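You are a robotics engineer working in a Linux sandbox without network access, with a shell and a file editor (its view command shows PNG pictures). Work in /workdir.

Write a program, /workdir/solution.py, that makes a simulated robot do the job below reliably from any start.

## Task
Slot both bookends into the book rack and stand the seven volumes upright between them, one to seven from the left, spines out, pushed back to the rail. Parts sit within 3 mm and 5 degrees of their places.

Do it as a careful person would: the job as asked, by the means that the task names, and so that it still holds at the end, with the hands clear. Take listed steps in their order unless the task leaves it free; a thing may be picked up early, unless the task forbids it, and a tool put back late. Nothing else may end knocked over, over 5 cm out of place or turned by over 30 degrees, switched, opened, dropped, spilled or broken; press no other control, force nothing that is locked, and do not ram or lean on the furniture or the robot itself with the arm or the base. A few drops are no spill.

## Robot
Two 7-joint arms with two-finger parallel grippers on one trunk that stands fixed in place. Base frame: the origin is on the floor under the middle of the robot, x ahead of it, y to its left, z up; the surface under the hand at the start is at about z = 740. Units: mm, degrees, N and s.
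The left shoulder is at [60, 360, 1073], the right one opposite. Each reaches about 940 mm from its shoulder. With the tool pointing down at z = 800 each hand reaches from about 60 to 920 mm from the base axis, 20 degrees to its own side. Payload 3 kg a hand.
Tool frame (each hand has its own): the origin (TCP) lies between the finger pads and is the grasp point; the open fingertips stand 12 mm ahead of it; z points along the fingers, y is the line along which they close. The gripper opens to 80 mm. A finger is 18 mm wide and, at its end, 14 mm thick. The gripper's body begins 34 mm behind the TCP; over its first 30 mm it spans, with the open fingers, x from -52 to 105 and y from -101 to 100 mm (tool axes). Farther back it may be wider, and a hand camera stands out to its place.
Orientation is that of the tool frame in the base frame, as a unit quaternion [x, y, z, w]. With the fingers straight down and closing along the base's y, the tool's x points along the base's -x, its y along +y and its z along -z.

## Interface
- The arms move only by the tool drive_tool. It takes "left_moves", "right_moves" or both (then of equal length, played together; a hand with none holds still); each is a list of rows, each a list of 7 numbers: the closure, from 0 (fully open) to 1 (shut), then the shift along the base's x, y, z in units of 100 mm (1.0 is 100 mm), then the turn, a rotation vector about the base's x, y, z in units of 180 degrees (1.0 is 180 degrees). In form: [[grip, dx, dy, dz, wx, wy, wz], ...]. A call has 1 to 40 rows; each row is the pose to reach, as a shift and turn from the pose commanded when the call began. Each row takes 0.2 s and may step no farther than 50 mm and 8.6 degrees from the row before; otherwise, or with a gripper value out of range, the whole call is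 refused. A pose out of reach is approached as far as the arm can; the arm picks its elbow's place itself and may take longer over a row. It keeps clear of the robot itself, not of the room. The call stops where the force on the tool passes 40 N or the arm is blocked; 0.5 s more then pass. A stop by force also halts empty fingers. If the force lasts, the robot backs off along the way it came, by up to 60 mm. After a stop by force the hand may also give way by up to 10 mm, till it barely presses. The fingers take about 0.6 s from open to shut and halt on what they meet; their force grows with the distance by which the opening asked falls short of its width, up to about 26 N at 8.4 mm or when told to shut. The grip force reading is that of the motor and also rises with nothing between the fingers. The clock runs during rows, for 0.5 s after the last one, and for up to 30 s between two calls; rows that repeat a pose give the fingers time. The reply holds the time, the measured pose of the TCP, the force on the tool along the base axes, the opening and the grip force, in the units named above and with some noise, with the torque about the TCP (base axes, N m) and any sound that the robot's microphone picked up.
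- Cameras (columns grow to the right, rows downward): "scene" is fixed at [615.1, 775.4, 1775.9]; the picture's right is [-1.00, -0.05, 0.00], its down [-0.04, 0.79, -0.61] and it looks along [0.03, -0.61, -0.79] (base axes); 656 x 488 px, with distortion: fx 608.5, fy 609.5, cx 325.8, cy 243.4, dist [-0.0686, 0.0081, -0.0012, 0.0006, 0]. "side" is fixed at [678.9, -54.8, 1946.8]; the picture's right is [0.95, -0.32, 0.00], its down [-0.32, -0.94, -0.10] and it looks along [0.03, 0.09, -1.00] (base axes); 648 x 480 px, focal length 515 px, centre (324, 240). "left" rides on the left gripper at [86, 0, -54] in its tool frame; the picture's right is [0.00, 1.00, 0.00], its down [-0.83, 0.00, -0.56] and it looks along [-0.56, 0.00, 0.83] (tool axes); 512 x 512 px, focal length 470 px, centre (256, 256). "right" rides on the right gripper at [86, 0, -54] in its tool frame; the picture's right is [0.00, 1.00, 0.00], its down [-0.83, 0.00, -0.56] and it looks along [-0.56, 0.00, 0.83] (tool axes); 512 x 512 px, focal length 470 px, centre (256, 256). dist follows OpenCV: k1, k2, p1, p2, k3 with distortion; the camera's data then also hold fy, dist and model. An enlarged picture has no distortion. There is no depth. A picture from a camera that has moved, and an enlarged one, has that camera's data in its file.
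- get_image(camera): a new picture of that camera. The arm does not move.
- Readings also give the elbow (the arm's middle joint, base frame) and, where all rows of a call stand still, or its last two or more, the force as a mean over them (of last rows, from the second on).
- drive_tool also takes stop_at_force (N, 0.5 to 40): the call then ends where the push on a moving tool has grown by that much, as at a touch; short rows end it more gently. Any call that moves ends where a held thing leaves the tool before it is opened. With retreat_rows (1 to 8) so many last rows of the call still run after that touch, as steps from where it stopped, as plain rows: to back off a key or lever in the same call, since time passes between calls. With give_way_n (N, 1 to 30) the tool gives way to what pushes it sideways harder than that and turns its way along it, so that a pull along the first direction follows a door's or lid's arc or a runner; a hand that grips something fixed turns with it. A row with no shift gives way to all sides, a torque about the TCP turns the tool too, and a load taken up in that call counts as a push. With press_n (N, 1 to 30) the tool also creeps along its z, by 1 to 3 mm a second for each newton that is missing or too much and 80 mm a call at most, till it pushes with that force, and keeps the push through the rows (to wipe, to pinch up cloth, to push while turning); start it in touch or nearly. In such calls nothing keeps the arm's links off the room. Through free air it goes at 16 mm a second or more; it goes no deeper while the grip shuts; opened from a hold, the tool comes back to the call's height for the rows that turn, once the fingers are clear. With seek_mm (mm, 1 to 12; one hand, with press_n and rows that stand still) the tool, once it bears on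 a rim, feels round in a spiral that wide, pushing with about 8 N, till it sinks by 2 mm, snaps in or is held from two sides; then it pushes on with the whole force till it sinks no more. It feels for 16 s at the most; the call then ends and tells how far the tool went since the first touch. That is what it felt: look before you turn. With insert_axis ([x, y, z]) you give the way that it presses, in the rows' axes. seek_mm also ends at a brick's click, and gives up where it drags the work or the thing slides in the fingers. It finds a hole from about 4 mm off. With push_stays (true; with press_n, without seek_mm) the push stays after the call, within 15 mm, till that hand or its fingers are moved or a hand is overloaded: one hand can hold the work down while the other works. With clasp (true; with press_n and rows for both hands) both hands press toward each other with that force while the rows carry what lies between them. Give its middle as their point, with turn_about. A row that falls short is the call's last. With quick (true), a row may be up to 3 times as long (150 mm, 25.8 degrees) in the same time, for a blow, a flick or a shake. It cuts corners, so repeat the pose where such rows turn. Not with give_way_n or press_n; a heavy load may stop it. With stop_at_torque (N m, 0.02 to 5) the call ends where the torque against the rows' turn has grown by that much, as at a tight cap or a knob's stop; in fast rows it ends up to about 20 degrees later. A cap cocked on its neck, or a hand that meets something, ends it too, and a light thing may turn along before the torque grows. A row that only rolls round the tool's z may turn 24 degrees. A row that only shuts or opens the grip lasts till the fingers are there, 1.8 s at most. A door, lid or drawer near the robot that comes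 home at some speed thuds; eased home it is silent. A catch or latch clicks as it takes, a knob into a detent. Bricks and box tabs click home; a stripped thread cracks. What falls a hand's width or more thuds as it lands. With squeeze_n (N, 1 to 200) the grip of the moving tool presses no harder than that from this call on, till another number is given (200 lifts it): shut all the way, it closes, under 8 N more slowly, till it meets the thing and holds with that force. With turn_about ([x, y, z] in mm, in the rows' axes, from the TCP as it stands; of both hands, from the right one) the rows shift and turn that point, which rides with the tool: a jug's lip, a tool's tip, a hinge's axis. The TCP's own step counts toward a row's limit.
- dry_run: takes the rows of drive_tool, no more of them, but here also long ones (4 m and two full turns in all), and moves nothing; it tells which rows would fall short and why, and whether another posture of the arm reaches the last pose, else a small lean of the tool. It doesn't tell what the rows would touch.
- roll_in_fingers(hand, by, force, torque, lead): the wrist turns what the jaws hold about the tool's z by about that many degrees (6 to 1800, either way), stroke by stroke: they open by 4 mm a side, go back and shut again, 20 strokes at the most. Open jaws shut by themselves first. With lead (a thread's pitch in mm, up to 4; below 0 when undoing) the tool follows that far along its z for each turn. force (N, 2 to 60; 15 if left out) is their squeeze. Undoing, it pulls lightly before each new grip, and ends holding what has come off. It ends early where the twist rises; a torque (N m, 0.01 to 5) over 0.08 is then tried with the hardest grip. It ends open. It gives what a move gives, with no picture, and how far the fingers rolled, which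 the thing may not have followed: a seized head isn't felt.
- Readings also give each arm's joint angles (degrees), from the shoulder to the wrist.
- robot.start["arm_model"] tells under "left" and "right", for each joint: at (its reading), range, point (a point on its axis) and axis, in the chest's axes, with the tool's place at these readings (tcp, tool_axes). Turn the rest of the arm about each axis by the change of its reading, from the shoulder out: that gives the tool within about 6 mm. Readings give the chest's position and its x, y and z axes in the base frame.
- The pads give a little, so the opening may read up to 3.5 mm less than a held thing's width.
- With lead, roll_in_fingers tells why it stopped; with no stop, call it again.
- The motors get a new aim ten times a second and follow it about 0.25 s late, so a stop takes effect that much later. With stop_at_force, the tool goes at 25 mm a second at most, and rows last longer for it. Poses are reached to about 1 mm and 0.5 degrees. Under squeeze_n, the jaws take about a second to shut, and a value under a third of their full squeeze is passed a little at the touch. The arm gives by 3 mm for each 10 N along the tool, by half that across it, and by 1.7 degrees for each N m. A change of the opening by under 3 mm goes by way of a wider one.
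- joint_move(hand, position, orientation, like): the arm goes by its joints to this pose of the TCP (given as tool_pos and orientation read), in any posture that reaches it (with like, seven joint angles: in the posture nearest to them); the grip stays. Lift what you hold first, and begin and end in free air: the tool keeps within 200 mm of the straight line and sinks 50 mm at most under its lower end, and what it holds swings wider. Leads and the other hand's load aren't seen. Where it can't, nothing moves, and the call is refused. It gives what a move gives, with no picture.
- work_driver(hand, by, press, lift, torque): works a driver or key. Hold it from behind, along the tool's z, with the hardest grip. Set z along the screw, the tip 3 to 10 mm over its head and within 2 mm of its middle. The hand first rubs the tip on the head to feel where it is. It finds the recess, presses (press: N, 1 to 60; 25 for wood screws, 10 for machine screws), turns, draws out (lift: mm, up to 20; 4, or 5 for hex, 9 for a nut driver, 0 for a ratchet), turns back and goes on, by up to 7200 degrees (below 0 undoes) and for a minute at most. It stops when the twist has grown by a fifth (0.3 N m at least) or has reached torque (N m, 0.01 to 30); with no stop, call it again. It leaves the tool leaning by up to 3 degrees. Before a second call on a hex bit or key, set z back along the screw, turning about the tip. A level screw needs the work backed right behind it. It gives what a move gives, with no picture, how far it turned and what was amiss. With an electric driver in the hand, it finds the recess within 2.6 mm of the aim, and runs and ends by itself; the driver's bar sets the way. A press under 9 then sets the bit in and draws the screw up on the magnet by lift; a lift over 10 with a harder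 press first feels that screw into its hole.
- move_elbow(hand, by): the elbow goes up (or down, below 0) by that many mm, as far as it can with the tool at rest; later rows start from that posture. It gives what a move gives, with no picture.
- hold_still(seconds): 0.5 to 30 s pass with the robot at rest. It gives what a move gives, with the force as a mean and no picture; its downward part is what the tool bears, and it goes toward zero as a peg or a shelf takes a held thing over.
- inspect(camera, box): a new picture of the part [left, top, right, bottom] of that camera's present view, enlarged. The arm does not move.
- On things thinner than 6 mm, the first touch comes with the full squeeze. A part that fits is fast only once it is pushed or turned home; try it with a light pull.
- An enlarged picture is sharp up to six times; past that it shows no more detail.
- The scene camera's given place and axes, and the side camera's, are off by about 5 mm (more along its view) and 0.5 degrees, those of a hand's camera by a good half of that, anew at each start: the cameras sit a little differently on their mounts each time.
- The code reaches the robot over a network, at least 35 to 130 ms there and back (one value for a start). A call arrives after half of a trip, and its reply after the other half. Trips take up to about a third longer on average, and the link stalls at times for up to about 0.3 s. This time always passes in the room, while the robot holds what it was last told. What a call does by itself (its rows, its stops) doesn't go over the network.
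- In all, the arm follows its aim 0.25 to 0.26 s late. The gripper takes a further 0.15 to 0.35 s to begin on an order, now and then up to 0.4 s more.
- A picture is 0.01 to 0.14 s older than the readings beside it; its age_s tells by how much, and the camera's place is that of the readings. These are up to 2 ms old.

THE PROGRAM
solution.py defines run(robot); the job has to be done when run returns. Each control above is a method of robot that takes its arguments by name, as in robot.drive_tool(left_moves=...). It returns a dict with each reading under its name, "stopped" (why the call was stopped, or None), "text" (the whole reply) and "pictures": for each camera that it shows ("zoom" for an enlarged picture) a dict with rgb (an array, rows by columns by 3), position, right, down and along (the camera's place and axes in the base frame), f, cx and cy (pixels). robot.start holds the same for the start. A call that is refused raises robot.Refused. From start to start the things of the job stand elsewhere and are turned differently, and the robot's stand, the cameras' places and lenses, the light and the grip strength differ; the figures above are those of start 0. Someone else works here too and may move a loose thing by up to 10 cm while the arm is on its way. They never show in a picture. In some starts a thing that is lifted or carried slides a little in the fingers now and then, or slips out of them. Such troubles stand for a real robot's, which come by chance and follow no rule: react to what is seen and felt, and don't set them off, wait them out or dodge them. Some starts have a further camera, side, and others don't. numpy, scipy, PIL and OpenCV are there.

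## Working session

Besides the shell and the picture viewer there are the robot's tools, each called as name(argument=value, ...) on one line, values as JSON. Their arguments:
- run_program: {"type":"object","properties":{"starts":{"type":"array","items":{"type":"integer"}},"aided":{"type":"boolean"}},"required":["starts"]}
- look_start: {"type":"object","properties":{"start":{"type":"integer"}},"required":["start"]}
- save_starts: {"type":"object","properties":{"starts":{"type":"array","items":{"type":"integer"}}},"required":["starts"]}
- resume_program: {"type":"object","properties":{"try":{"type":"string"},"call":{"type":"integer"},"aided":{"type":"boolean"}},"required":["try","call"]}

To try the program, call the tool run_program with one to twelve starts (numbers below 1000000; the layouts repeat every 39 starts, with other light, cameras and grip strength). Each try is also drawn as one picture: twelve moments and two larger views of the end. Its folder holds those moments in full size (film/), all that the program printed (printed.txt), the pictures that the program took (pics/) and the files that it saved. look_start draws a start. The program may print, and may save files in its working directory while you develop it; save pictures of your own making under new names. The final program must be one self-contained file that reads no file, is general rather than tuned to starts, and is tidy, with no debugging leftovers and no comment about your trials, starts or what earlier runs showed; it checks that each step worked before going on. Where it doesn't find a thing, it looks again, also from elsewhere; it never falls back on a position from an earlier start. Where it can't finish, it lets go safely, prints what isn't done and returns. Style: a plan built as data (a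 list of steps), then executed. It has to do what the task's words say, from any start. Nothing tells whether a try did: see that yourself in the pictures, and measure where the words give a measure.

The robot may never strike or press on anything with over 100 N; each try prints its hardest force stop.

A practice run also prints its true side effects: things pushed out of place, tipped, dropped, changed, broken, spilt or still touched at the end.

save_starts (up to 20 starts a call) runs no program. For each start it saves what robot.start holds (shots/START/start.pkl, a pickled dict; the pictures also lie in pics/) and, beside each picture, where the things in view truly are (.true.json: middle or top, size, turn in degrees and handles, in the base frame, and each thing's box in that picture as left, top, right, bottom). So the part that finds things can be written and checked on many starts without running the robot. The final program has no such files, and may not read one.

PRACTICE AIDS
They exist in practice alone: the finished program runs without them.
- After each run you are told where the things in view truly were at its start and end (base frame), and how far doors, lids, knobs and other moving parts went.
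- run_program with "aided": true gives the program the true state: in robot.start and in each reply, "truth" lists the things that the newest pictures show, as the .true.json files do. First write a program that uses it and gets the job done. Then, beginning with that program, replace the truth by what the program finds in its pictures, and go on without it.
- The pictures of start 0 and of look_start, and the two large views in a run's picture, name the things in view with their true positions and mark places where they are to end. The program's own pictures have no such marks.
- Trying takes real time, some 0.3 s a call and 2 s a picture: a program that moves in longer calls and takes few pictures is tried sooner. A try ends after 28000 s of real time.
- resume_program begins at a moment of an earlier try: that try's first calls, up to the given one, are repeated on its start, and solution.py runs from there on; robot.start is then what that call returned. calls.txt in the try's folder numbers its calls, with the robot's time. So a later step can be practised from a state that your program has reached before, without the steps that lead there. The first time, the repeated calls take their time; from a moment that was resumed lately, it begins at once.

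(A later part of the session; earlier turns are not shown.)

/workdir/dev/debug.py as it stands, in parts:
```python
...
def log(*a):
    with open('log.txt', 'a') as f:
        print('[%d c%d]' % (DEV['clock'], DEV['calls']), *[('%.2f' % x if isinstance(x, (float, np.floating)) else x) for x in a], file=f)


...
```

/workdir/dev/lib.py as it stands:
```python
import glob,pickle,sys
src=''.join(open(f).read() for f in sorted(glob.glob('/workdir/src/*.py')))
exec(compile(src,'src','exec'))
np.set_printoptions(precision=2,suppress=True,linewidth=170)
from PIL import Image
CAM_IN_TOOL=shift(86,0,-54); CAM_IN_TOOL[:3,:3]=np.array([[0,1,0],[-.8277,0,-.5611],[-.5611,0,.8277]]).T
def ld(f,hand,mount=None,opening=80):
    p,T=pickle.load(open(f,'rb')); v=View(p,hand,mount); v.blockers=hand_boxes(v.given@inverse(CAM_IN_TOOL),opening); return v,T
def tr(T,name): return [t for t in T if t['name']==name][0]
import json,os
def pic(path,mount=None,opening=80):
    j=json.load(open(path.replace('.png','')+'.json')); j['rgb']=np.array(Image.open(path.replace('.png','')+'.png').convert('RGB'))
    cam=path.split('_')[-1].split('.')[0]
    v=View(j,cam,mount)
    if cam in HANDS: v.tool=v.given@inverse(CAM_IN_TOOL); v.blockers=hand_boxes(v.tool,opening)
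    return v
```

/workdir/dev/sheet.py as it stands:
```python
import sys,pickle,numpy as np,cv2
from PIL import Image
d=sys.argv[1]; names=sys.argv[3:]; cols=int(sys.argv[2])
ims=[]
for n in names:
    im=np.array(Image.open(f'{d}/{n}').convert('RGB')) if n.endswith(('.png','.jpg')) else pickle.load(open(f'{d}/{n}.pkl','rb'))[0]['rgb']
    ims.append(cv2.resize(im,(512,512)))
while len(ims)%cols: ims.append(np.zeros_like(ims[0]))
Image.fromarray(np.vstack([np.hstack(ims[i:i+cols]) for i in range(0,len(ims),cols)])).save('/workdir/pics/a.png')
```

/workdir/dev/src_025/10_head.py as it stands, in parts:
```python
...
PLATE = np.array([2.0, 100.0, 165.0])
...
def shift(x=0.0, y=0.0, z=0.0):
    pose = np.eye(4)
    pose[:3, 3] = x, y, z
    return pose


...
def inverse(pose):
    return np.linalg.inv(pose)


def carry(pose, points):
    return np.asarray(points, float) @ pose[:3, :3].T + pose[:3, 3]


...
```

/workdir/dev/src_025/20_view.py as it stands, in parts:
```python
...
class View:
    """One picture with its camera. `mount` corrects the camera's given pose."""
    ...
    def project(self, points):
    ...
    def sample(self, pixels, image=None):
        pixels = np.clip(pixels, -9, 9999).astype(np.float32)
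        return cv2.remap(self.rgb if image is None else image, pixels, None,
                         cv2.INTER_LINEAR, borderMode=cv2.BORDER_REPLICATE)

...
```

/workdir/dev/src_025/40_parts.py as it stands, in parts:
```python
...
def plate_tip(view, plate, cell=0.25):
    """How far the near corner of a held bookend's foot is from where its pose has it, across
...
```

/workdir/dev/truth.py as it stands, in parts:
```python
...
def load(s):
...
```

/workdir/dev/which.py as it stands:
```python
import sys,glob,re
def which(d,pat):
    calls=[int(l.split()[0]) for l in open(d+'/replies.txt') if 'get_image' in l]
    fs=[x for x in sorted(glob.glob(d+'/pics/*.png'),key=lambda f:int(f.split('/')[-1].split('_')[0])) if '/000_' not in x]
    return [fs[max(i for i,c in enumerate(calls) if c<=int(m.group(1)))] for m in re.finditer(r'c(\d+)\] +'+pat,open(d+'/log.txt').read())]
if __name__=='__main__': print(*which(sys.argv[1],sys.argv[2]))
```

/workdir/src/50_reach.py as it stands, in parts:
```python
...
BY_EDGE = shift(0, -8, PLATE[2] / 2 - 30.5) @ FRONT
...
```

```bash
cd /workdir; sed -n 44,54p runs/026_start233/replies.txt | cut -c1-200; sed -n 100,108p runs/026_start233/replies.txt | cut -c1-200; ls runs/026_start233/film; python dev/sheet.py runs/026_start233/film 3 $(ls runs/026_start233/film | head -3)
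```

```text
44 111.9 drive_tool  ('r', 15, [852.0, -135.8, 966.5], 'w', 42.2, 0.0, 'F', [-0.6, 0.1, 0.1], 'T', [0.0, 0.01, -0.01]) 
45 113.0 drive_tool  ('r', 2, [853.7, -137.4, 964.5], 'w', 42.2, 0.1, 'F', [-0.4, -1.1, 0.3], 'T', [-0.01, -0.04, 0.02]) 
46 115.2 drive_tool  ('r', 8, [854.6, -137.8, 837.4], 'w', 42.2, 0.1, 'F', [-0.8, 0.1, 0.3], 'T', [-0.03, 0.0, 0.01]) 
47 120.2 drive_tool  ('r', 22, [863.3, -136.8, 795.4], 'w', 42.2, 0.1, 'F', [1.4, -1.1, 0.8], 'T', [-0.01, 0.03, 0.02]) 
48 122.3 drive_tool  ('r', 4, [863.0, -137.1, 794.8], 'w', 14.5, 21.8, 'F', [1.5, -0.2, 0.1], 'T', [-0.19, -0.11, -0.25]) 
49 124.1 drive_tool  ('r', 6, [862.2, -136.6, 806.7], 'w', 15.8, 21.7, 'F', [0.6, -1.2, -11.3], 'T', [-0.46, 0.12, -0.01]) 
50 132.0 drive_tool  ('r', 36, [754.1, -80.2, 812.3], 'w', 34.8, 21.8, 'F', [4.2, -8.9, -0.9], 'T', [-0.32, 0.22, -1.05]) 
51 133.7 drive_tool  ('r', 10, [754.7, -80.3, 812.6], 'w', 33.0, 21.5, 'F', [-0.6, -2.0, -0.9], 'T', [-0.08, -0.09, -0.76]) stopped in row 5 (right hand): the force on the tool changed by as muc
52 135.3 drive_tool  ('r', 4, [754.4, -80.0, 811.9], 'w', 42.2, 0.2, 'F', [-0.2, 0.2, -0.5], 'T', [0.03, -0.02, 0.0]) 
53 136.7 drive_tool  ('r', 4, [751.9, -90.1, 857.0], 'w', 42.2, 0.1, 'F', [0.0, -0.2, -0.3], 'T', [0.01, -0.01, -0.01]) 
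54 138.1 drive_tool  ('r', 4, [752.3, -87.6, 963.9], 'w', 42.2, 0.0, 'F', [0.8, 0.3, -0.1], 'T', [-0.02, -0.01, 0.02]) 
100 239.2 drive_tool  ('r', 15, [778.3, -57.1, 962.6], 'w', 41.8, 0.1, 'F', [0.5, 1.1, 0.3], 'T', [0.0, -0.01, -0.02]) 
101 240.3 drive_tool  ('r', 2, [779.3, -59.9, 965.9], 'w', 41.8, 0.1, 'F', [0.5, -0.2, -1.2], 'T', [0.03, 0.0, 0.06]) 
102 242.5 drive_tool  ('r', 8, [777.9, -59.4, 837.4], 'w', 41.8, 0.0, 'F', [-0.4, -0.4, -0.1], 'T', [-0.01, -0.03, 0.0]) 
103 247.7 drive_tool  ('r', 23, [778.2, -59.6, 791.9], 'w', 41.8, 0.0, 'F', [-0.4, 0.1, -0.9], 'T', [0.0, -0.02, 0.04]) 
104 249.5 drive_tool  ('r', 4, [778.3, -60.1, 792.3], 'w', 14.5, 21.9, 'F', [-2.8, -2.6, 0.4], 'T', [0.07, -0.08, 0.04]) 
105 252.1 drive_tool  ('r', 6, [779.9, -58.0, 804.9], 'w', 15.8, 22.1, 'F', [-1.3, -1.4, -11.3], 'T', [-0.39, -0.32, 0.19]) 
106 255.4 drive_tool  ('r', 40, [750.7, -87.3, 918.1], 'w', 0.1, 16.6, 'F', [-0.4, -0.4, 0.5], 'T', [0.02, 0.0, 0.02]) stopped in row 14 (right hand): the held thing left the tool; the comm
107 257.9 drive_tool  ('r', 4, [750.6, -87.7, 916.7], 'w', 41.8, 0.0, 'F', [0.1, -0.8, -0.5], 'T', [0.0, 0.02, 0.04]) 
108 259.4 drive_tool  ('r', 4, [751.2, -89.4, 961.8], 'w', 41.8, 0.0, 'F', [0.3, 0.3, 0.0], 'T', [0.02, -0.04, 0.0]) 
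00_0s.png
01_33s.png
02_82s.png
03_142s.png
04_193s.png
05_266s.png
06_425s.png
07_590s.png
08_780s.png
09_917s.png
10_1051s.png
11_1143s.png
```

View /workdir/pics/a.png

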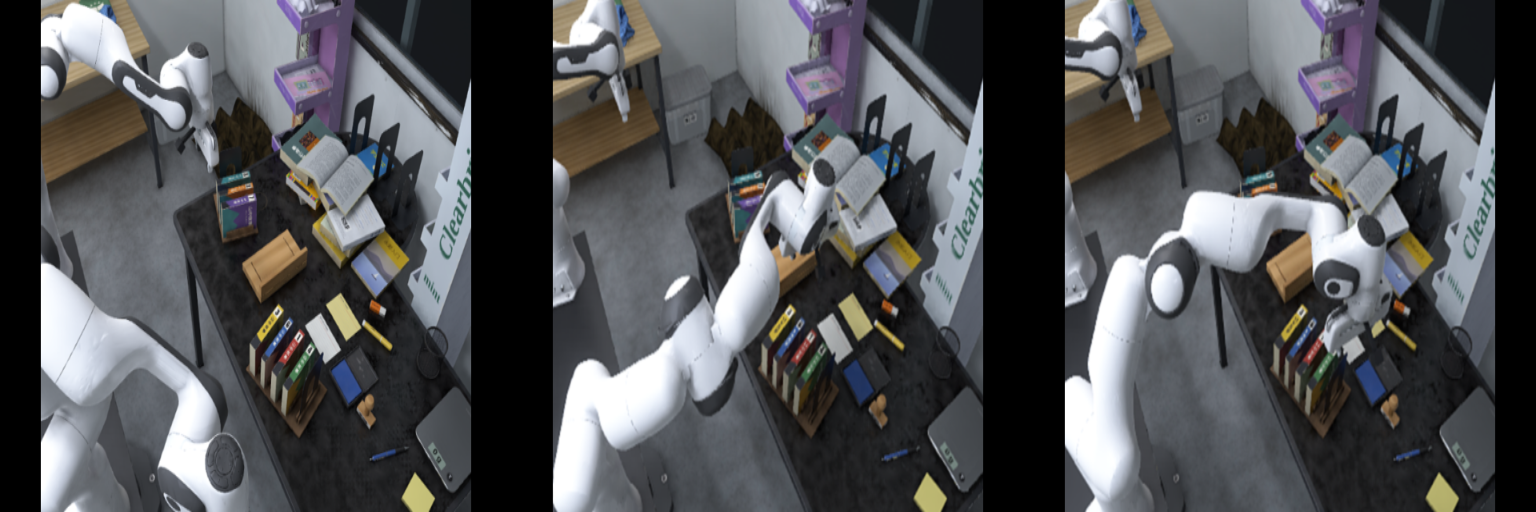

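```bash
cd /workdir; python - <<'E'
import glob,re
out=[]
for d in sorted(glob.glob('runs/02[0156]_start*')):
    L=open(d+'/log.txt').read().split('\n'); R={l.split()[0]:l for l in open(d+'/replies.txt')}
    for i,l in enumerate(L):
        if 'move rack' in l and 'lift' in l:
            seg=L[i+1:i+5]
            rail=next((x for x in seg if ' rail ' in x),None); down=next((x for x in seg if ' down ' in x),None); meas=next((x for x in L[i+1:] if 'measure' in x),'')
            if not rail or not down: continue
            c=re.search(r'c(\d+)\]',rail).group(1)
            g=re.search(r"'w', (\S+), (\S+), 'F', \[.*?, .*?, (.*?)\]",R[c])
            goal=re.findall(r'\[([^\]]*)\]',l)[-1].split(); ax=re.findall(r'\[([^\]]*)\]',l)[-2].split()
            m=re.search(r'measure \d \[(.*?)\] (\S+)',meas)
            mm=[float(x) for x in m.group(1).split()]
            c2=int(re.search(r'c(\d+)\]',down).group(1))
            g2=re.search(r"'w', (\S+), (\S+), 'F', \[.*?, .*?, (.*?)\]",R[str(c2-1)])
            out.append((float(g.group(2)),d[5:],'w',g.group(1),'Fz',g.group(3),'T',re.findall(r'\[([^\]]*)\]',rail)[-1].split()[0],'z',goal[2],'lean',ax[0],'end w',g2.group(1),g2.group(3),re.search(r'down (\S+)',down).group(1),'err %.0f %.0f %.0f'%(mm[0]-float(goal[0]),mm[1]-float(goal[1]),(mm[3]-float(goal[3])+180)%360-180)))
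for o in sorted(out): print(*o)
E
```

```text
Traceback (most recent call last):
  File "<stdin>", line 14, in <module>
AttributeError: 'NoneType' object has no attribute 'group'
```

```bash
cd /workdir; cat > dev/lifts.py <<'E'
import glob,re,sys
out=[]
for d in sorted(glob.glob(sys.argv[1])):
    L=open(d+'/log.txt').read().split('\n'); R={l.split()[0]:l for l in open(d+'/replies.txt')}
    for i,l in enumerate(L):
        if 'move rack' in l and 'lift' in l:
          try:
            seg=L[i+1:i+5]
            rail=next((x for x in seg if ' rail ' in x),None); down=next((x for x in seg if ' down ' in x),None); meas=next((x for x in L[i+1:] if 'measure' in x),'')
            c=re.search(r'c(\d+)\]',rail).group(1)
            g=re.search(r"'w', (\S+), (\S+), 'F', \[.*?, .*?, (.*?)\]",R[c])
            goal=re.findall(r'\[([^\]]*)\]',l)[-1].split(); ax=re.findall(r'\[([^\]]*)\]',l)[-2].split()
            m=re.search(r'measure \d \[(.*?)\] (\S+)',meas)
            mm=[float(x) for x in m.group(1).split()]
            c2=int(re.search(r'c(\d+)\]',down).group(1))
            g2=re.search(r"'w', (\S+), (\S+), 'F', \[.*?, .*?, (.*?)\]",R[str(c2-1)])
            out.append((float(g.group(2)),d[5:],'w',g.group(1),'Fz',g.group(3),'T',re.findall(r'\[([^\]]*)\]',rail)[-1].split()[0],'z',goal[2],'lean',ax[0],'end w',g2.group(1),g2.group(3),re.search(r'down (\S+)',down).group(1),'err %.0f %.0f %.0f'%(mm[0]-float(goal[0]),mm[1]-float(goal[1]),(mm[3]-float(goal[3])+180)%360-180)))
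          except Exception as e: print(d,'?',rail)
for o in sorted(out): print(*o)
E
python dev/lifts.py 'runs/02[0156]_start*'
```

```text
runs/026_start233 ? [252 c105]   rail True 15.80 [-1.3, -1.4, -11.3] [ 0.5 -0.  -0.2]
19.5 026_start231 w 15.3 Fz -11.5 T 0.4 z 755. lean -0. end w 16.5 -9.7 True err 0 -2 -0
19.8 026_start224 w 0.1 Fz 0.0 T -0. z 755. lean -0. end w 42.0 0.6 False err 180 19 -154
20.4 020_start89 w 0.0 Fz 0.0 T -0. z 865. lean -0. end w 42.1 -0.3 False err 84 -66 -118
20.6 026_start200 w 14.8 Fz -12.2 T 0.4 z 790. lean 0.4 end w 19.1 -13.0 True err -1 -2 1
21.7 026_start233 w 15.8 Fz -11.3 T 0.4 z 755. lean -0.2 end w 34.8 -0.9 True err 11 7 -8
22.0 021_start117 w 14.8 Fz -11.2 T -0.4 z 755. lean 0. end w 15.5 -10.5 True err -0 -0 0
22.3 026_start233 w 15.6 Fz -12.0 T 0.5 z 865. lean -0.2 end w 19.3 -13.1 True err 0 -0 0
22.6 026_start228 w 15.2 Fz -11.4 T -0.5 z 865. lean 0. end w 19.4 -12.6 True err -0 0 0
22.9 021_start127 w 0.1 Fz 0.6 T 0. z 755. lean -0. end w 42.0 0.5 False err -27 -14 -22
22.9 021_start139 w 16.5 Fz -11.2 T 0.5 z 790. lean 0.2 end w 19.1 -14.0 True err 1 0 0
24.7 021_start131 w 15.0 Fz -11.8 T 0.6 z 755. lean -0. end w 16.9 -12.1 True err -0 0 0
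25.2 020_start112 w 15.2 Fz -13.1 T -0.6 z 755. lean 0. end w 17.0 -13.9 True err 1 1 -0
25.4 020_start112 w 15.1 Fz -11.0 T -0.4 z 755. lean 0.2 end w 15.1 -11.0 False err 27 -8 37
25.9 021_start151 w 14.8 Fz -13.4 T -0.6 z 755. lean 0.2 end w 17.0 -12.6 True err 0 -1 -0
26.0 020_start89 w 14.7 Fz -12.8 T 0.6 z 755. lean -0.2 end w 15.8 -12.0 True err 0 -2 0
26.8 025_start185 w 16.1 Fz -13.5 T 0.6 z 755. lean -0. end w 16.7 -13.6 True err 2 2 1
27.1 026_start224 w 16.0 Fz -13.9 T 0.6 z 755. lean -0.2 end w 15.9 -13.2 True err 1 -0 -1
27.3 026_start216 w 16.2 Fz -13.0 T -0.6 z 790. lean 0. end w 17.2 -13.5 True err -0 2 -0
28.4 021_start130 w 0.0 Fz -0.7 T -0. z 755. lean 0. end w 42.0 -1.0 False err 18 -24 33
28.5 021_start125 w 15.1 Fz -12.8 T 0.7 z 790. lean -0.2 end w 16.3 -13.0 True err 0 1 0
29.1 025_start157 w 15.8 Fz -13.0 T 0.7 z 755. lean -0. end w 16.6 -12.8 True err -0 1 -0
29.8 026_start208 w 15.1 Fz -12.7 T -0.7 z 755. lean 0. end w 20.2 0.9 True err 4 -8 17
30.8 020_start108 w 14.6 Fz -13.1 T 0.7 z 865. lean -0.2 end w 14.8 -13.3 True err -0 1 -0
31.0 020_start84 w 14.5 Fz -12.6 T -0.6 z 865. lean 0.2 end w 14.7 -13.4 True err -1 0 -1
31.5 021_start142 w 14.5 Fz -13.7 T -0.7 z 755. lean 0. end w 15.1 -13.4 True err 0 0 0
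32.0 026_start220 w 14.8 Fz -12.7 T -0.6 z 755. lean 0. end w 14.5 -13.5 True err 0 -0 -0
32.4 025_start158 w 14.6 Fz -13.8 T 0.7 z 790. lean -0. end w 14.9 -12.9 True err 1 2 0
32.5 020_start87 w 14.7 Fz -13.1 T 0.7 z 755. lean -0. end w 14.9 -14.1 True err -0 -0 0
33.1 025_start189 w 14.7 Fz -14.1 T -0.7 z 865. lean -0.2 end w 14.9 -12.9 True err -4 1 -0
33.7 025_start162 w 14.4 Fz -12.5 T -0.7 z 865. lean 0.2 end w 14.5 -13.0 True err 2 -0 -0
35.2 026_start204 w 14.5 Fz -12.9 T 0.7 z 755. lean -0. end w 14.6 -13.6 True err 0 1 0
36.9 025_start159 w 14.4 Fz -14.1 T 0.7 z 865. lean -0. end w 15.1 -13.3 True err -4 3 0
36.9 026_start222 w 14.5 Fz -12.7 T 0.7 z 755. lean -0.2 end w 14.6 -13.4 True err -2 1 0
37.9 020_start93 w 14.6 Fz -13.8 T -0.7 z 755. lean 0. end w 14.7 -13.3 True err -1 -1 0
38.0 026_start205 w 14.5 Fz -12.9 T 0.7 z 755. lean -0. end w 14.5 -12.4 True err 0 -0 0
39.1 021_start130 w 14.3 Fz -12.9 T -0.6 z 755. lean 0. end w 14.3 -13.8 True err 1 -1 0
39.4 020_start92 w 14.6 Fz -13.0 T 0.7 z 755. lean -0.2 end w 14.6 -13.1 True err 1 1 1
39.5 021_start135 w 14.5 Fz -12.7 T 0.7 z 790. lean -0. end w 14.6 -12.8 True err -1 0 0
40.1 021_start138 w 14.4 Fz -13.3 T 0.7 z 790. lean -0. end w 14.4 -13.1 True err -0 -2 0
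40.4 020_start82 w 14.5 Fz -12.6 T -0.6 z 755. lean -0.4 end w 14.5 -12.9 True err 0 -2 -0
40.7 025_start193 w 14.4 Fz -13.5 T -0.7 z 790. lean 0. end w 14.4 -12.7 True err 0 0 -0
41.0 025_start175 w 14.5 Fz -14.1 T -0.7 z 755. lean 0.2 end w 14.5 -12.4 True err 1 2 -1
41.1 020_start95 w 14.5 Fz -13.0 T -0.7 z 755. lean 0. end w 14.5 -13.0 True err -0 -2 0
42.6 025_start192 w 14.3 Fz -14.2 T 0.7 z 755. lean -0. end w 14.3 -13.2 True err 3 1 0
44.6 026_start212 w 14.8 Fz -12.9 T -0.7 z 755. lean 0. end w 14.8 -13.7 True err -0 -0 0
```

```bash
cd /workdir; sed -n 1,22p runs/026_start208/log.txt | cut -c1-170 | grep -A12 "set the rack"; grep -n "" runs/026_start208/replies.txt | sed -n 40,52p | cut -c1-200; cat dev/t_plan.py | head -50
```

```text
[78 c41] == set the rack within reach
[82 c44] move rack left lift [ 0. 61. 52.] [ 0.  0. -1.] [710.  45. 755. -80.]
[119 c49]   rail True 15.10 [0.7, -0.7, -12.7] [-0.7 -0.   0. ]
[126 c51]   down True [712.1  45.4 756.7 -78.1] 19.60 [-3.2, 5.5, 1.9] [0.01, -0.15, 0.58]
[155 c70] measure 6 [714.5  36.6 740.  -62.7] 0.99 MISS [ 0.5 -0.4  0. ] yaw 0.3 tilt 0 [-0.8 -2.  -0.4  0.  -0.  -0. ] [-0.9  3.3  0.  -0.3 -0.1  0.1]
[155 c70] == make way for the hands
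[155 c70] == slot the left bookend
[168 c77] bookend left 24.85 MISS [ 1.1 -1.5  0.4] yaw 0.4 tilt 1
[182 c83]   take left 0 -0.40 2.00 [-0.3, 0.0, 0.0] [-0.07, -0.01, 0.01]
[192 c91]   rack [ 0.4  0.6 -0.1] 0.98 MISS [ 1.2 -0.5  0. ] yaw 0.3 tilt 0
[198 c94]   rack [ 0.6 -0.6 -0.1] 1.00 MISS [ 0.9 -1.3  0. ] yaw 0.1 tilt 0
[202 c95]   rest 3.50 [-69.9 -50.5  28.7]
[207 c100]   tip 1.52 -0.25 1.90 MISS [ 2.  -0.8  0.2] yaw -0.3 tilt 0
40:40 78.7 drive_tool  ('r', 2, [567.3, -376.4, 1030.9], 'w', 79.9, 0.1, 'F', [0.1, -0.2, -0.3], 'T', [-0.02, 0.02, -0.02]) 
41:41 None get_image right 
42:42 82.0 drive_tool  ('r', 12, [402.0, -429.9, 1100.7], 'w', 79.9, 0.0, 'F', [0.1, 0.4, -0.2], 'T', [0.0, 0.01, -0.03]) 
43:43 82.9 drive_tool  ('r', 2, [400.0, -430.4, 1100.4], 'w', 79.9, 0.0, 'F', [0.3, 0.3, 0.3], 'T', [-0.04, 0.02, 0.01]) 
44:44 None dry_run  
45:45 107.5 drive_tool  ('l', 14, [793.3, 126.3, 964.2], 'w', 41.9, 0.1, 'F', [1.0, -0.7, 0.5], 'T', [-0.01, -0.01, -0.01]) 
46:46 110.4 drive_tool  ('l', 8, [794.1, 126.8, 838.5], 'w', 41.9, 0.1, 'F', [0.7, 0.1, 0.6], 'T', [-0.03, 0.0, 0.0]) 
47:47 115.8 drive_tool  ('l', 24, [791.3, 124.9, 791.4], 'w', 41.9, 0.1, 'F', [0.0, 0.6, -0.3], 'T', [0.0, 0.01, -0.01]) 
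48:48 117.8 drive_tool  ('l', 4, [791.4, 125.9, 791.2], 'w', 14.6, 30.1, 'F', [0.2, 1.2, 0.4], 'T', [0.0, -0.07, -0.06]) 
49:49 119.7 drive_tool  ('l', 6, [792.8, 125.6, 803.5], 'w', 15.1, 29.8, 'F', [0.7, -0.7, -12.7], 'T', [0.48, -0.5, -0.01]) 
50:50 125.3 drive_tool  ('l', 24, [771.6, 58.4, 808.8], 'w', 20.2, 30.0, 'F', [-0.3, 3.3, 0.9], 'T', [0.09, 0.19, 0.76]) 
51:51 126.9 drive_tool  ('l', 10, [771.8, 57.9, 808.7], 'w', 19.6, 29.9, 'F', [-3.2, 5.5, 1.9], 'T', [0.01, -0.15, 0.58]) stopped in row 6 (left hand): the force on the tool changed by as much
52:52 129.1 drive_tool  ('l', 4, [772.0, 57.7, 808.8], 'w', 42.5, 0.1, 'F', [0.5, 0.6, -1.0], 'T', [-0.01, 0.03, -0.02]) 
exec(open('/workdir/dev/lib.py').read())
sys.path.insert(0,'dev'); from truth import load
import time
N={'red':1,'orange':2,'yellow':3,'green':4,'teal':5,'blue':6,'purple':7}
def f(r): return '(%4d %4d %4d)'%(r[0,3],r[1,3],yaw_of(r))
def g(h,G): return '%s x%d axis %s'%(h[0],G[0,3],G[:2,2])
for s in (map(int,sys.argv[1:]) if sys.argv[1:] else range(39)):
    t,_=load(s); r=t['book rack']; R=on_table(*r['centre'][:2],r['yaw'])
    V={N[k.split()[0]]:on_table(*v['centre'][:2],v['yaw']+90,800.5)@LYING for k,v in t.items() if 'volume' in k}
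    E=[on_table(*v['centre'][:2],v['yaw'],830.5) for k,v in t.items() if 'bookend' in k]
    P=RackPlanner(V,E,[R]); o='%2d '%s+f(R); t0=time.time()
    for k in range(5):
        if P.well_placed(R[None])[0]: o+=' OK front %d reach %d room %d'%(R[0,3]-P.foremost+15,P.working_reach(R[None])[0],P.room(R[None])[0])+''.join(' %d:%d'%(n,d) for n in V for d in offset_needed(V[n],R[None]) if d); break
        T=list(itertools.islice(P.moves(R),1))
        if not T: o+=' STUCK'; break
        h,G,path,lift=T[0]; o+=" h%d"%(P.carried(h,G,R,path[0])[0,2,3]-740) if lift else ""; R=path[-1]; o+=(' lift ' if lift else ' TOW %d '%(15*len(path)))+g(h,G)+f(R)
    print(o,'%.0fs'%(time.time()-t0),flush=True)
```

```bash
cd /workdir; grep -h "  tip" runs/02[0156]_start*/log.txt | sed 's/.*tip//' | awk '{print $1,$2}' | python -c "
import sys,numpy as np
v=np.array([l.split() for l in sys.stdin],float); print(len(v)); print(np.sort(v[:,0])[[0,1,2,3,-4,-3,-2,-1]], np.sort(v[:,1])[[0,1,2,3,-4,-3,-2,-1]])"; grep -h "  insert" runs/02[0156]_start*/log.txt | awk '{print $4}' | sort | uniq -c; python dev/which.py runs/026_start228 tip; python - <<'E'
import sys; sys.path.insert(0,'dev')
from which import which
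from PIL import Image
fs=which('runs/026_start228','tip')
ims=[Image.open(f).convert('RGB') for f in fs]
W=Image.new('RGB',(512*len(ims),512))
for i,im in enumerate(ims): W.paste(im,(512*i,0))
W.save('pics/a.png')
E
```

```text
90
[-1.73 -1.45 -1.34 -1.27  1.77  2.06  2.29  3.45] [-4.   -2.5  -2.5  -1.75  2.75  2.75  3.    4.  ]
      3 -1.20
      1 -2.40
     90 0
     15 1.20
      1 2.40
runs/026_start228/pics/181_left.png runs/026_start228/pics/226_right.png runs/026_start228/pics/289_right.png
```

View /workdir/pics/a.png

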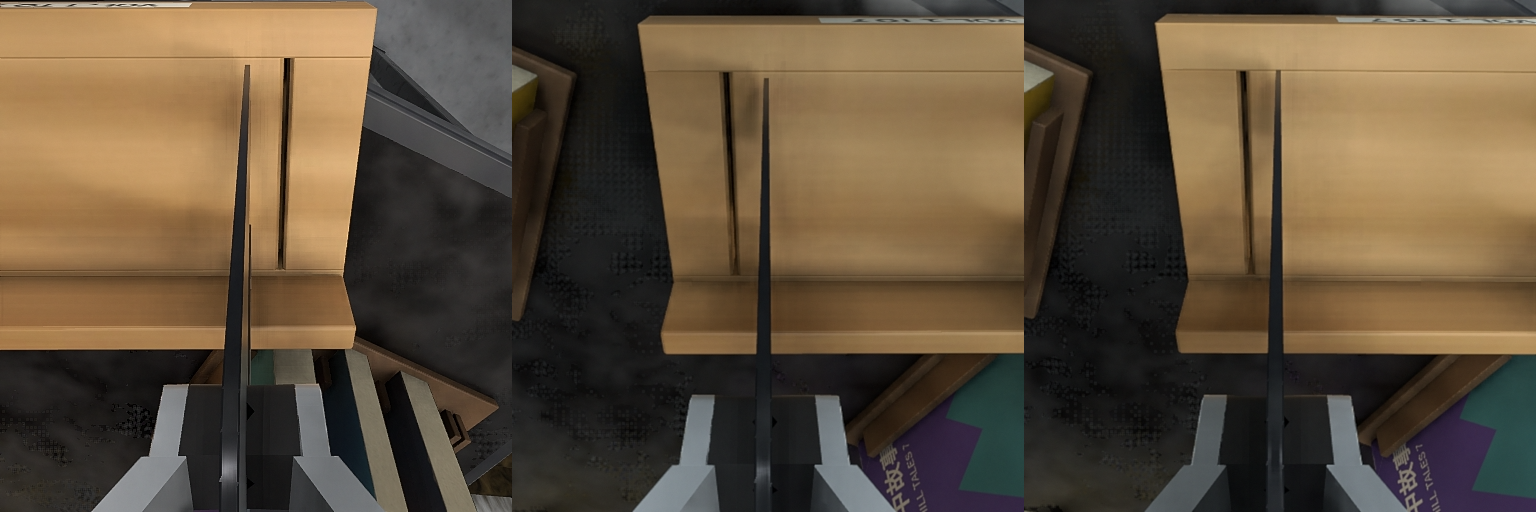

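```bash
cd /workdir; cat dev/lib.py; cat > dev/t_tip.py <<'E'
exec(open('/workdir/dev/lib.py').read())
sys.path.insert(0,'dev'); from which import which
import re,glob,json
from PIL import Image
CAM=shift(86,0,-54); CAM[:3,:3]=Rotation.from_matrix(np.column_stack([(0,1,0),(-0.828,0,-0.561),(-0.561,0,0.828)])).as_matrix()
def cases(pat):
    for d in sorted(glob.glob(pat)):
        L=open(d+'/log.txt').read().split('\n'); fs=iter(which(d,'tip')); m=None
        for l in L:
            if 'measure' in l: m=[np.array(x.split(),float) for x in re.findall(r'\[([^\]]*)\]',l)[-2:]]
            if '  tip' in l:
                f=next(fs); j=json.load(open(f[:-3]+'json')); j['rgb']=np.array(Image.open(f).convert('RGB'))
                h='left' if 'left' in f else 'right'
                v=View(j,h,m[h=='right']); yield d,l,v,v.given@inverse(CAM)@inverse(BY_EDGE)
if __name__=='__main__':
    ims=[]
    for d,l,v,plate in cases(sys.argv[1]):
        cell=.25; xs, ys = np.arange(-7, 7.1, cell), np.arange(-16, 40, cell)
        grid = np.stack(np.broadcast_arrays(xs, ys[:, None] - PLATE[1] / 2, -PLATE[2] / 2), -1)
        ims.append(v.sample(v.project(carry(plate, grid))))
        print(d[5:],l.split('tip')[1][:14],plate_tip(v,plate))
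    Image.fromarray(cv2.resize(np.hstack(ims).astype('uint8'),None,fx=3,fy=3)).save('pics/a.png')
E
python dev/t_tip.py 'runs/026_start22*'
```

```text
import glob,pickle,sys
src=''.join(open(f).read() for f in sorted(glob.glob('/workdir/src/*.py')))
exec(compile(src,'src','exec'))
np.set_printoptions(precision=2,suppress=True,linewidth=170)
from PIL import Image
CAM_IN_TOOL=shift(86,0,-54); CAM_IN_TOOL[:3,:3]=np.array([[0,1,0],[-.8277,0,-.5611],[-.5611,0,.8277]]).T
def ld(f,hand,mount=None,opening=80):
    p,T=pickle.load(open(f,'rb')); v=View(p,hand,mount); v.blockers=hand_boxes(v.given@inverse(CAM_IN_TOOL),opening); return v,T
def tr(T,name): return [t for t in T if t['name']==name][0]
import json,os
def pic(path,mount=None,opening=80):
    j=json.load(open(path.replace('.png','')+'.json')); j['rgb']=np.array(Image.open(path.replace('.png','')+'.png').convert('RGB'))
    cam=path.split('_')[-1].split('.')[0]
    v=View(j,cam,mount)
    if cam in HANDS: v.tool=v.given@inverse(CAM_IN_TOOL); v.blockers=hand_boxes(v.tool,opening)
    return v
026_start220  -0.42 0.00 1. (np.float64(-0.9441493008932331), np.float64(0.25))
026_start220  -0.54 2.00 1. (np.float64(-0.3563892031926455), np.float64(1.25))
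026_start222  -1.10 1.50 1. (np.float64(-1.1068699177454193), np.float64(2.5))
026_start222  -1.24 2.00 2. (np.float64(-1.472445119496343), np.float64(2.5))Traceback (most recent call last):
  File "/workdir/dev/t_tip.py", line 17, in <module>
    for d,l,v,plate in cases(sys.argv[1]):
                       ~~~~~^^^^^^^^^^^^^
  File "/workdir/dev/t_tip.py", line 10, in cases
    if 'measure' in l: m=[np.array(x.split(),float) for x in re.findall(r'\[([^\]]*)\]',l)[-2:]]
                          ~~~~~~~~^^^^^^^^^^^^^^^^^
ValueError: could not convert string to float: 'c367'
```

View /workdir/pics/a.png

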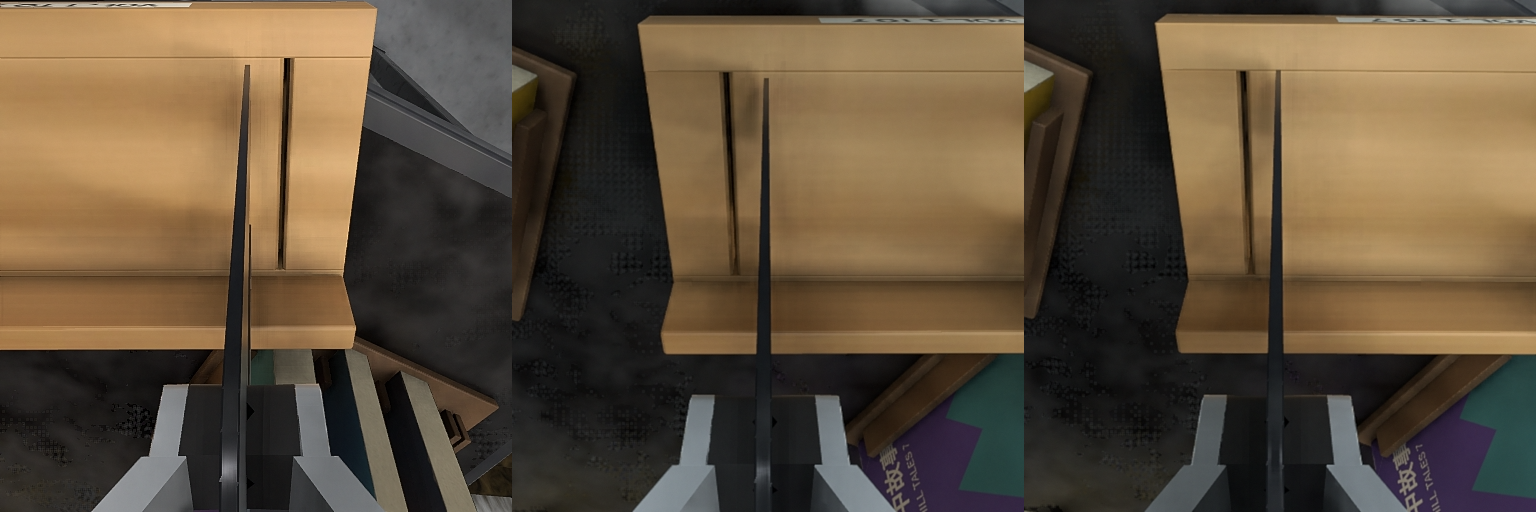

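```bash
cd /workdir; python - <<'E'
s=open('dev/t_tip.py').read()
s=s.replace("if 'measure' in l:","if '] measure' in l:")
s=s[:s.index("if __name__")]+'''
def plate_tip2(view, plate, cell=0.25):
    xs, ys = np.arange(-10, 10.1, cell), np.arange(-16, 40, cell)
    grid = np.stack(np.broadcast_arrays(xs, ys[:, None] - PLATE[1] / 2, -PLATE[2] / 2), -1)
    red = view.sample(view.project(carry(plate, grid)))[..., 0]
    ground = cv2.morphologyEx(red, cv2.MORPH_CLOSE, np.ones((1, int(6 / cell) + 1)))
    dark = np.clip(1 - red / np.maximum(ground, 1), 0, 1) * (np.abs(xs) < 7)
    core = gaussian_filter1d(dark, 0.5 / cell, axis=1).max(1)
    rise = gaussian_filter1d(np.minimum(core, 0.35), 0.5 / cell, order=1)[:-24] / cell
    tip = rise.argmax()
    if rise[tip] < 0.04 or np.median(core[tip:]) < 0.2:
        return None
    line = dark[tip + 4:tip + 24].mean(0)
    line = np.maximum(line - line.max() / 3, 0)
    return line @ xs / line.sum(), ys[tip], rise[tip], core[:tip-8].max(), core[tip+8:tip+24].mean()
if __name__=='__main__':
    ims=[];R=[]
    for d,l,v,plate in cases(sys.argv[1]):
        cell=.25; xs, ys = np.arange(-7, 7.1, cell), np.arange(-16, 40, cell)
        grid = np.stack(np.broadcast_arrays(xs, ys[:, None] - PLATE[1] / 2, -PLATE[2] / 2), -1)
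        a,b=np.array(plate_tip(v,plate) or (99,99)),np.array(plate_tip2(v,plate) or (99,)*5); R.append([*(b[:2]-a),*b[2:]])
        if np.abs(b[:2]-a).max()>0.6 : print(d[5:],l.split('tip')[1][:14],a,b); ims.append(v.sample(v.project(carry(plate, grid))))
    print(np.percentile(R,[0,5,50,95,100],axis=0))
    Image.fromarray(cv2.resize(np.hstack(ims).astype('uint8'),None,fx=2,fy=2)).save('pics/a.png')
'''
open('dev/t_tip.py','w').write(s)
E
python dev/t_tip.py 'runs/02[0156]_start*'
```

```text
021_start117  1.42 -1.75 1. [ 1.46 -1.  ] [ 0.24 -1.    0.25  0.04  0.42]
021_start130  2.29 0.75 2.0 [2.07 0.25] [1.38 0.25 0.25 0.03 0.47]
021_start130  2.06 0.50 1.7 [2.08 1.25] [-0.13  2.    0.24  0.04  0.42]
021_start139  1.77 0.75 1.8 [1.03 1.25] [-0.2   1.25  0.25  0.06  0.4 ]
021_start139  -0.40 0.50 2. [0.15 1.25] [-0.5   2.    0.21  0.05  0.45]
021_start142  1.14 0.75 1.9 [0.98 0.25] [-0.6   0.75  0.24  0.05  0.39]
025_start157  0.67 1.75 2.0 [0.69 2.  ] [-0.54  2.    0.24  0.05  0.39]
026_start216  -0.43 -1.00 1 [ 0.57 -0.25] [-0.15  1.75  0.24  0.06  0.43]
[[-2.21 -0.25  0.2   0.01  0.32]
 [-1.    0.    0.23  0.03  0.38]
 [-0.    0.    0.24  0.04  0.43]
 [ 0.02  0.25  0.25  0.06  0.49]
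 [ 0.18  2.    0.26  0.09  0.52]]
```

```bash
cd /workdir; sed -i 's/if np.abs(b\[:2\]-a).max()>0.6 :/if np.abs(b[:2]-a).max()>0.6 or "228" in d:/' dev/t_tip.py; python dev/t_tip.py 'runs/02[0156]_start*' | grep 228; grep -n "" runs/026_start228/replies.txt | sed -n 186,194p | cut -c1-200
```

```text
026_start228  0.26 1.50 1.8 [0.49 0.25] [0.51 0.5  0.25 0.03 0.43]
026_start228  3.45 -4.00 1. [-0.79  1.25] [-0.79  1.    0.25  0.04  0.43]
026_start228  -0.90 -1.50 1 [-0.78 -1.75] [-0.78 -1.75  0.25  0.02  0.39]
186:186 405.2 drive_tool  ('r', 4, [621.6, 13.2, 967.2], 'w', 2.0, 23.1, 'F', [0.2, -0.2, -2.1], 'T', [0.0, 0.03, -0.01]) 
187:187 409.6 drive_tool  ('r', 19, [620.7, 14.0, 911.2], 'w', 2.0, 22.6, 'F', [-0.5, -0.4, -1.2], 'T', [-0.02, 0.05, -0.03]) 
188:188 None get_image right 
189:189 412.5 drive_tool  ('r', 12, [621.0, 13.5, 902.7], 'w', 2.0, 22.9, 'F', [0.9, -0.1, -2.1], 'T', [0.02, 0.01, 0.02]) stopped in row 10 (right hand): the force on the tool changed by as mu
190:190 414.3 drive_tool  ('r', 4, [621.0, 13.5, 902.5], 'w', 7.9, 0.1, 'F', [-0.5, 0.6, 0.2], 'T', [-0.01, -0.02, 0.02]) 
191:191 415.0 drive_tool  ('r', 1, [621.0, 15.2, 902.7], 'w', 7.9, 0.0, 'F', [0.5, -0.7, -0.4], 'T', [0.04, 0.0, 0.0]) 
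192:192 416.8 drive_tool  ('r', 4, [621.1, 15.0, 902.6], 'w', 1.8, 23.1, 'F', [1.0, -0.2, 0.3], 'T', [-0.12, -0.06, 0.0]) 
193:193 418.0 drive_tool  ('r', 3, [621.0, 15.8, 910.9], 'w', 1.8, 23.4, 'F', [0.0, 0.1, -1.2], 'T', [0.01, 0.0, 0.03]) 
194:194 None get_image right 
```

View /workdir/pics/a.png

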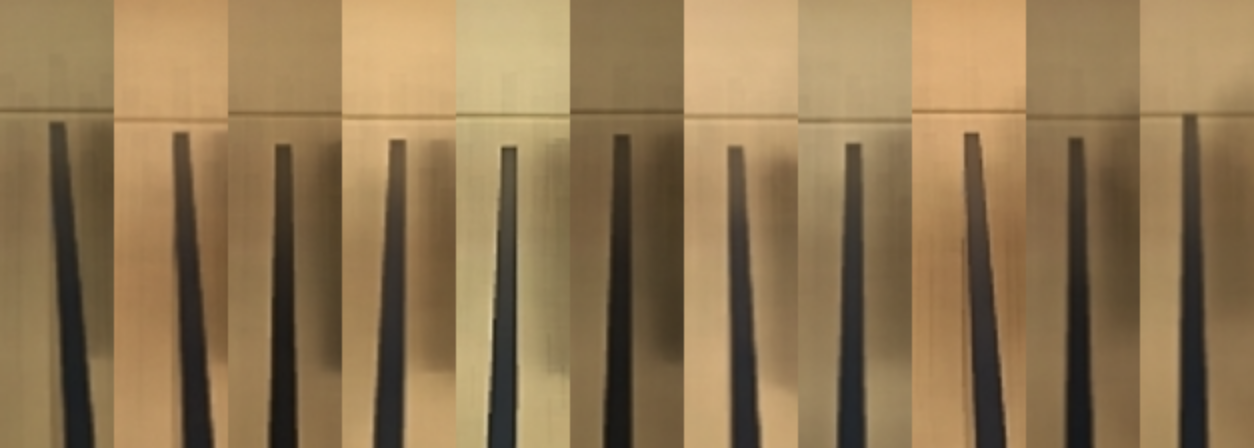

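```bash
cd /workdir && wc -l src/*.py && cat dev/build.py && sed -n 1,80p dev/t_tip.py
```

```text
  116 src/10_head.py
  131 src/20_view.py
   94 src/30_rack.py
  189 src/40_parts.py
  303 src/50_reach.py
  133 src/60_arms.py
  582 src/70_job.py
 1548 total
import glob,sys,re
final='final' in sys.argv
files=sorted(glob.glob('/workdir/src/*.py'))
text=''.join(open(f).read() for f in files)
if final:
    text=''.join(l for l in text.splitlines(True) if not l.rstrip().endswith('# dev'))
else:
    text+=open('/workdir/dev/debug.py').read()
    for a in sys.argv[1:]: text+=open(a).read()
compile(text,'solution','exec')
open('/workdir/solution.py','w').write(text); print(len(text.splitlines()),'lines')
exec(open('/workdir/dev/lib.py').read())
sys.path.insert(0,'dev'); from which import which
import re,glob,json
from PIL import Image
CAM=shift(86,0,-54); CAM[:3,:3]=Rotation.from_matrix(np.column_stack([(0,1,0),(-0.828,0,-0.561),(-0.561,0,0.828)])).as_matrix()
def cases(pat):
    for d in sorted(glob.glob(pat)):
        L=open(d+'/log.txt').read().split('\n'); fs=iter(which(d,'tip')); m=None
        for l in L:
            if '] measure' in l: m=[np.array(x.split(),float) for x in re.findall(r'\[([^\]]*)\]',l)[-2:]]
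            if '  tip' in l:
                f=next(fs); j=json.load(open(f[:-3]+'json')); j['rgb']=np.array(Image.open(f).convert('RGB'))
                h='left' if 'left' in f else 'right'
                v=View(j,h,m[h=='right']); yield d,l,v,v.given@inverse(CAM)@inverse(BY_EDGE)

def plate_tip2(view, plate, cell=0.25):
    xs, ys = np.arange(-10, 10.1, cell), np.arange(-16, 40, cell)
    grid = np.stack(np.broadcast_arrays(xs, ys[:, None] - PLATE[1] / 2, -PLATE[2] / 2), -1)
    red = view.sample(view.project(carry(plate, grid)))[..., 0]
    ground = cv2.morphologyEx(red, cv2.MORPH_CLOSE, np.ones((1, int(6 / cell) + 1)))
    dark = np.clip(1 - red / np.maximum(ground, 1), 0, 1) * (np.abs(xs) < 7)
    core = gaussian_filter1d(dark, 0.5 / cell, axis=1).max(1)
    rise = gaussian_filter1d(np.minimum(core, 0.35), 0.5 / cell, order=1)[:-24] / cell
    tip = rise.argmax()
    if rise[tip] < 0.04 or np.median(core[tip:]) < 0.2:
        return None
    line = dark[tip + 4:tip + 24].mean(0)
    line = np.maximum(line - line.max() / 3, 0)
    return line @ xs / line.sum(), ys[tip], rise[tip], core[:tip-8].max(), core[tip+8:tip+24].mean()
if __name__=='__main__':
    ims=[];R=[]
    for d,l,v,plate in cases(sys.argv[1]):
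        cell=.25; xs, ys = np.arange(-7, 7.1, cell), np.arange(-16, 40, cell)
        grid = np.stack(np.broadcast_arrays(xs, ys[:, None] - PLATE[1] / 2, -PLATE[2] / 2), -1)
        a,b=np.array(plate_tip(v,plate) or (99,99)),np.array(plate_tip2(v,plate) or (99,)*5); R.append([*(b[:2]-a),*b[2:]])
        if np.abs(b[:2]-a).max()>0.6 or "228" in d: print(d[5:],l.split('tip')[1][:14],a,b); ims.append(v.sample(v.project(carry(plate, grid))))
    print(np.percentile(R,[0,5,50,95,100],axis=0))
    Image.fromarray(cv2.resize(np.hstack(ims).astype('uint8'),None,fx=2,fy=2)).save('pics/a.png')
```

```bash
cd /workdir && grep -n "^def \|^class \|    def " src/70_job.py && grep -n "def plate_tip" -A45 src/40_parts.py
```

```text
13:def size_of(thing):
17:def meeting_pose(giver):
22:class Job:
26:    def __init__(self, robot):
40:    def home(self, number):
43:    def waiting(self):
46:    def boxes(self):
52:    def free_hands(self):
55:    def approach(self, tool, opening, hand=None):
62:    def clear_hands(self):
66:    def regroup(self):
80:    def let_go(self):
86:    def overviews(self):
94:    def find_rack(self):
103:    def measure_rack(self, rack):
126:    def check_rack(self, view):
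134:    def find_volumes(self):
146:    def find_bookend(self, hand):
168:    def set_rack(self):
191:    def move_rack(self, hand, grip, path, lifted):
214:    def slide_volumes(self):
236:    def hover(self, hand, tool, opening):
242:    def take(self, thing, hand, pose, grip):
259:    def release(self, thing, play):
265:    def put_back(self):
279:    def look_at_spine(self, number):
286:    def reseat(self, number):
303:    def grasp_volume(self, number, offset=None):
324:    def check_hold(self, number, view):
335:    def pass_volume(self, number):
354:    def slot_bookend(self, hand):
375:    def present_bookend(self, hand, end):
401:    def insert_bookend(self, hand, end):
406:        def corner_at(x, y, z, pitch):
410:        def depth():
431:    def spread_bookend(self):
441:    def snug_bookend(self, end):
451:    def stand_volume(self, number):
464:    def set_down(self, number):
493:    def push_home(self, number, deeper=0.0):
512:    def front_view(self, hand):
517:    def volume_error(self, number, view):
524:    def check_row(self, *numbers):
555:def attempt(job, name, action, *arguments):
572:def run(robot):
175:def plate_tip(view, plate, cell=0.25):
176-    """How far the near corner of a held bookend's foot is from where its pose has it, across
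177-    and along, or None. The bookend has to hang edge-on in front of the deck."""
178-    xs, ys = np.arange(-7, 7.1, cell), np.arange(-16, 40, cell)
179-    grid = np.stack(np.broadcast_arrays(xs, ys[:, None] - PLATE[1] / 2, -PLATE[2] / 2), -1)
180-    red = view.sample(view.project(carry(plate, grid)))[..., 0]
181-    dark = np.clip(1 - red / np.maximum(np.median(red, 1, keepdims=True), 1), 0, 1)
182-    core = gaussian_filter1d(dark, 0.5 / cell, axis=1).max(1)
183-    rise = gaussian_filter1d(np.minimum(core, 0.25), 0.5 / cell, order=1)[:-24] / cell
184-    tip = rise.argmax()
185-    if rise[tip] < 0.04 or np.median(core[tip:]) < 0.2:
186-        return None
187-    line = dark[tip + 4:tip + 24].mean(0)
188-    line = np.maximum(line - line.max() / 3, 0)
189-    return line @ xs / line.sum(), ys[tip]
```

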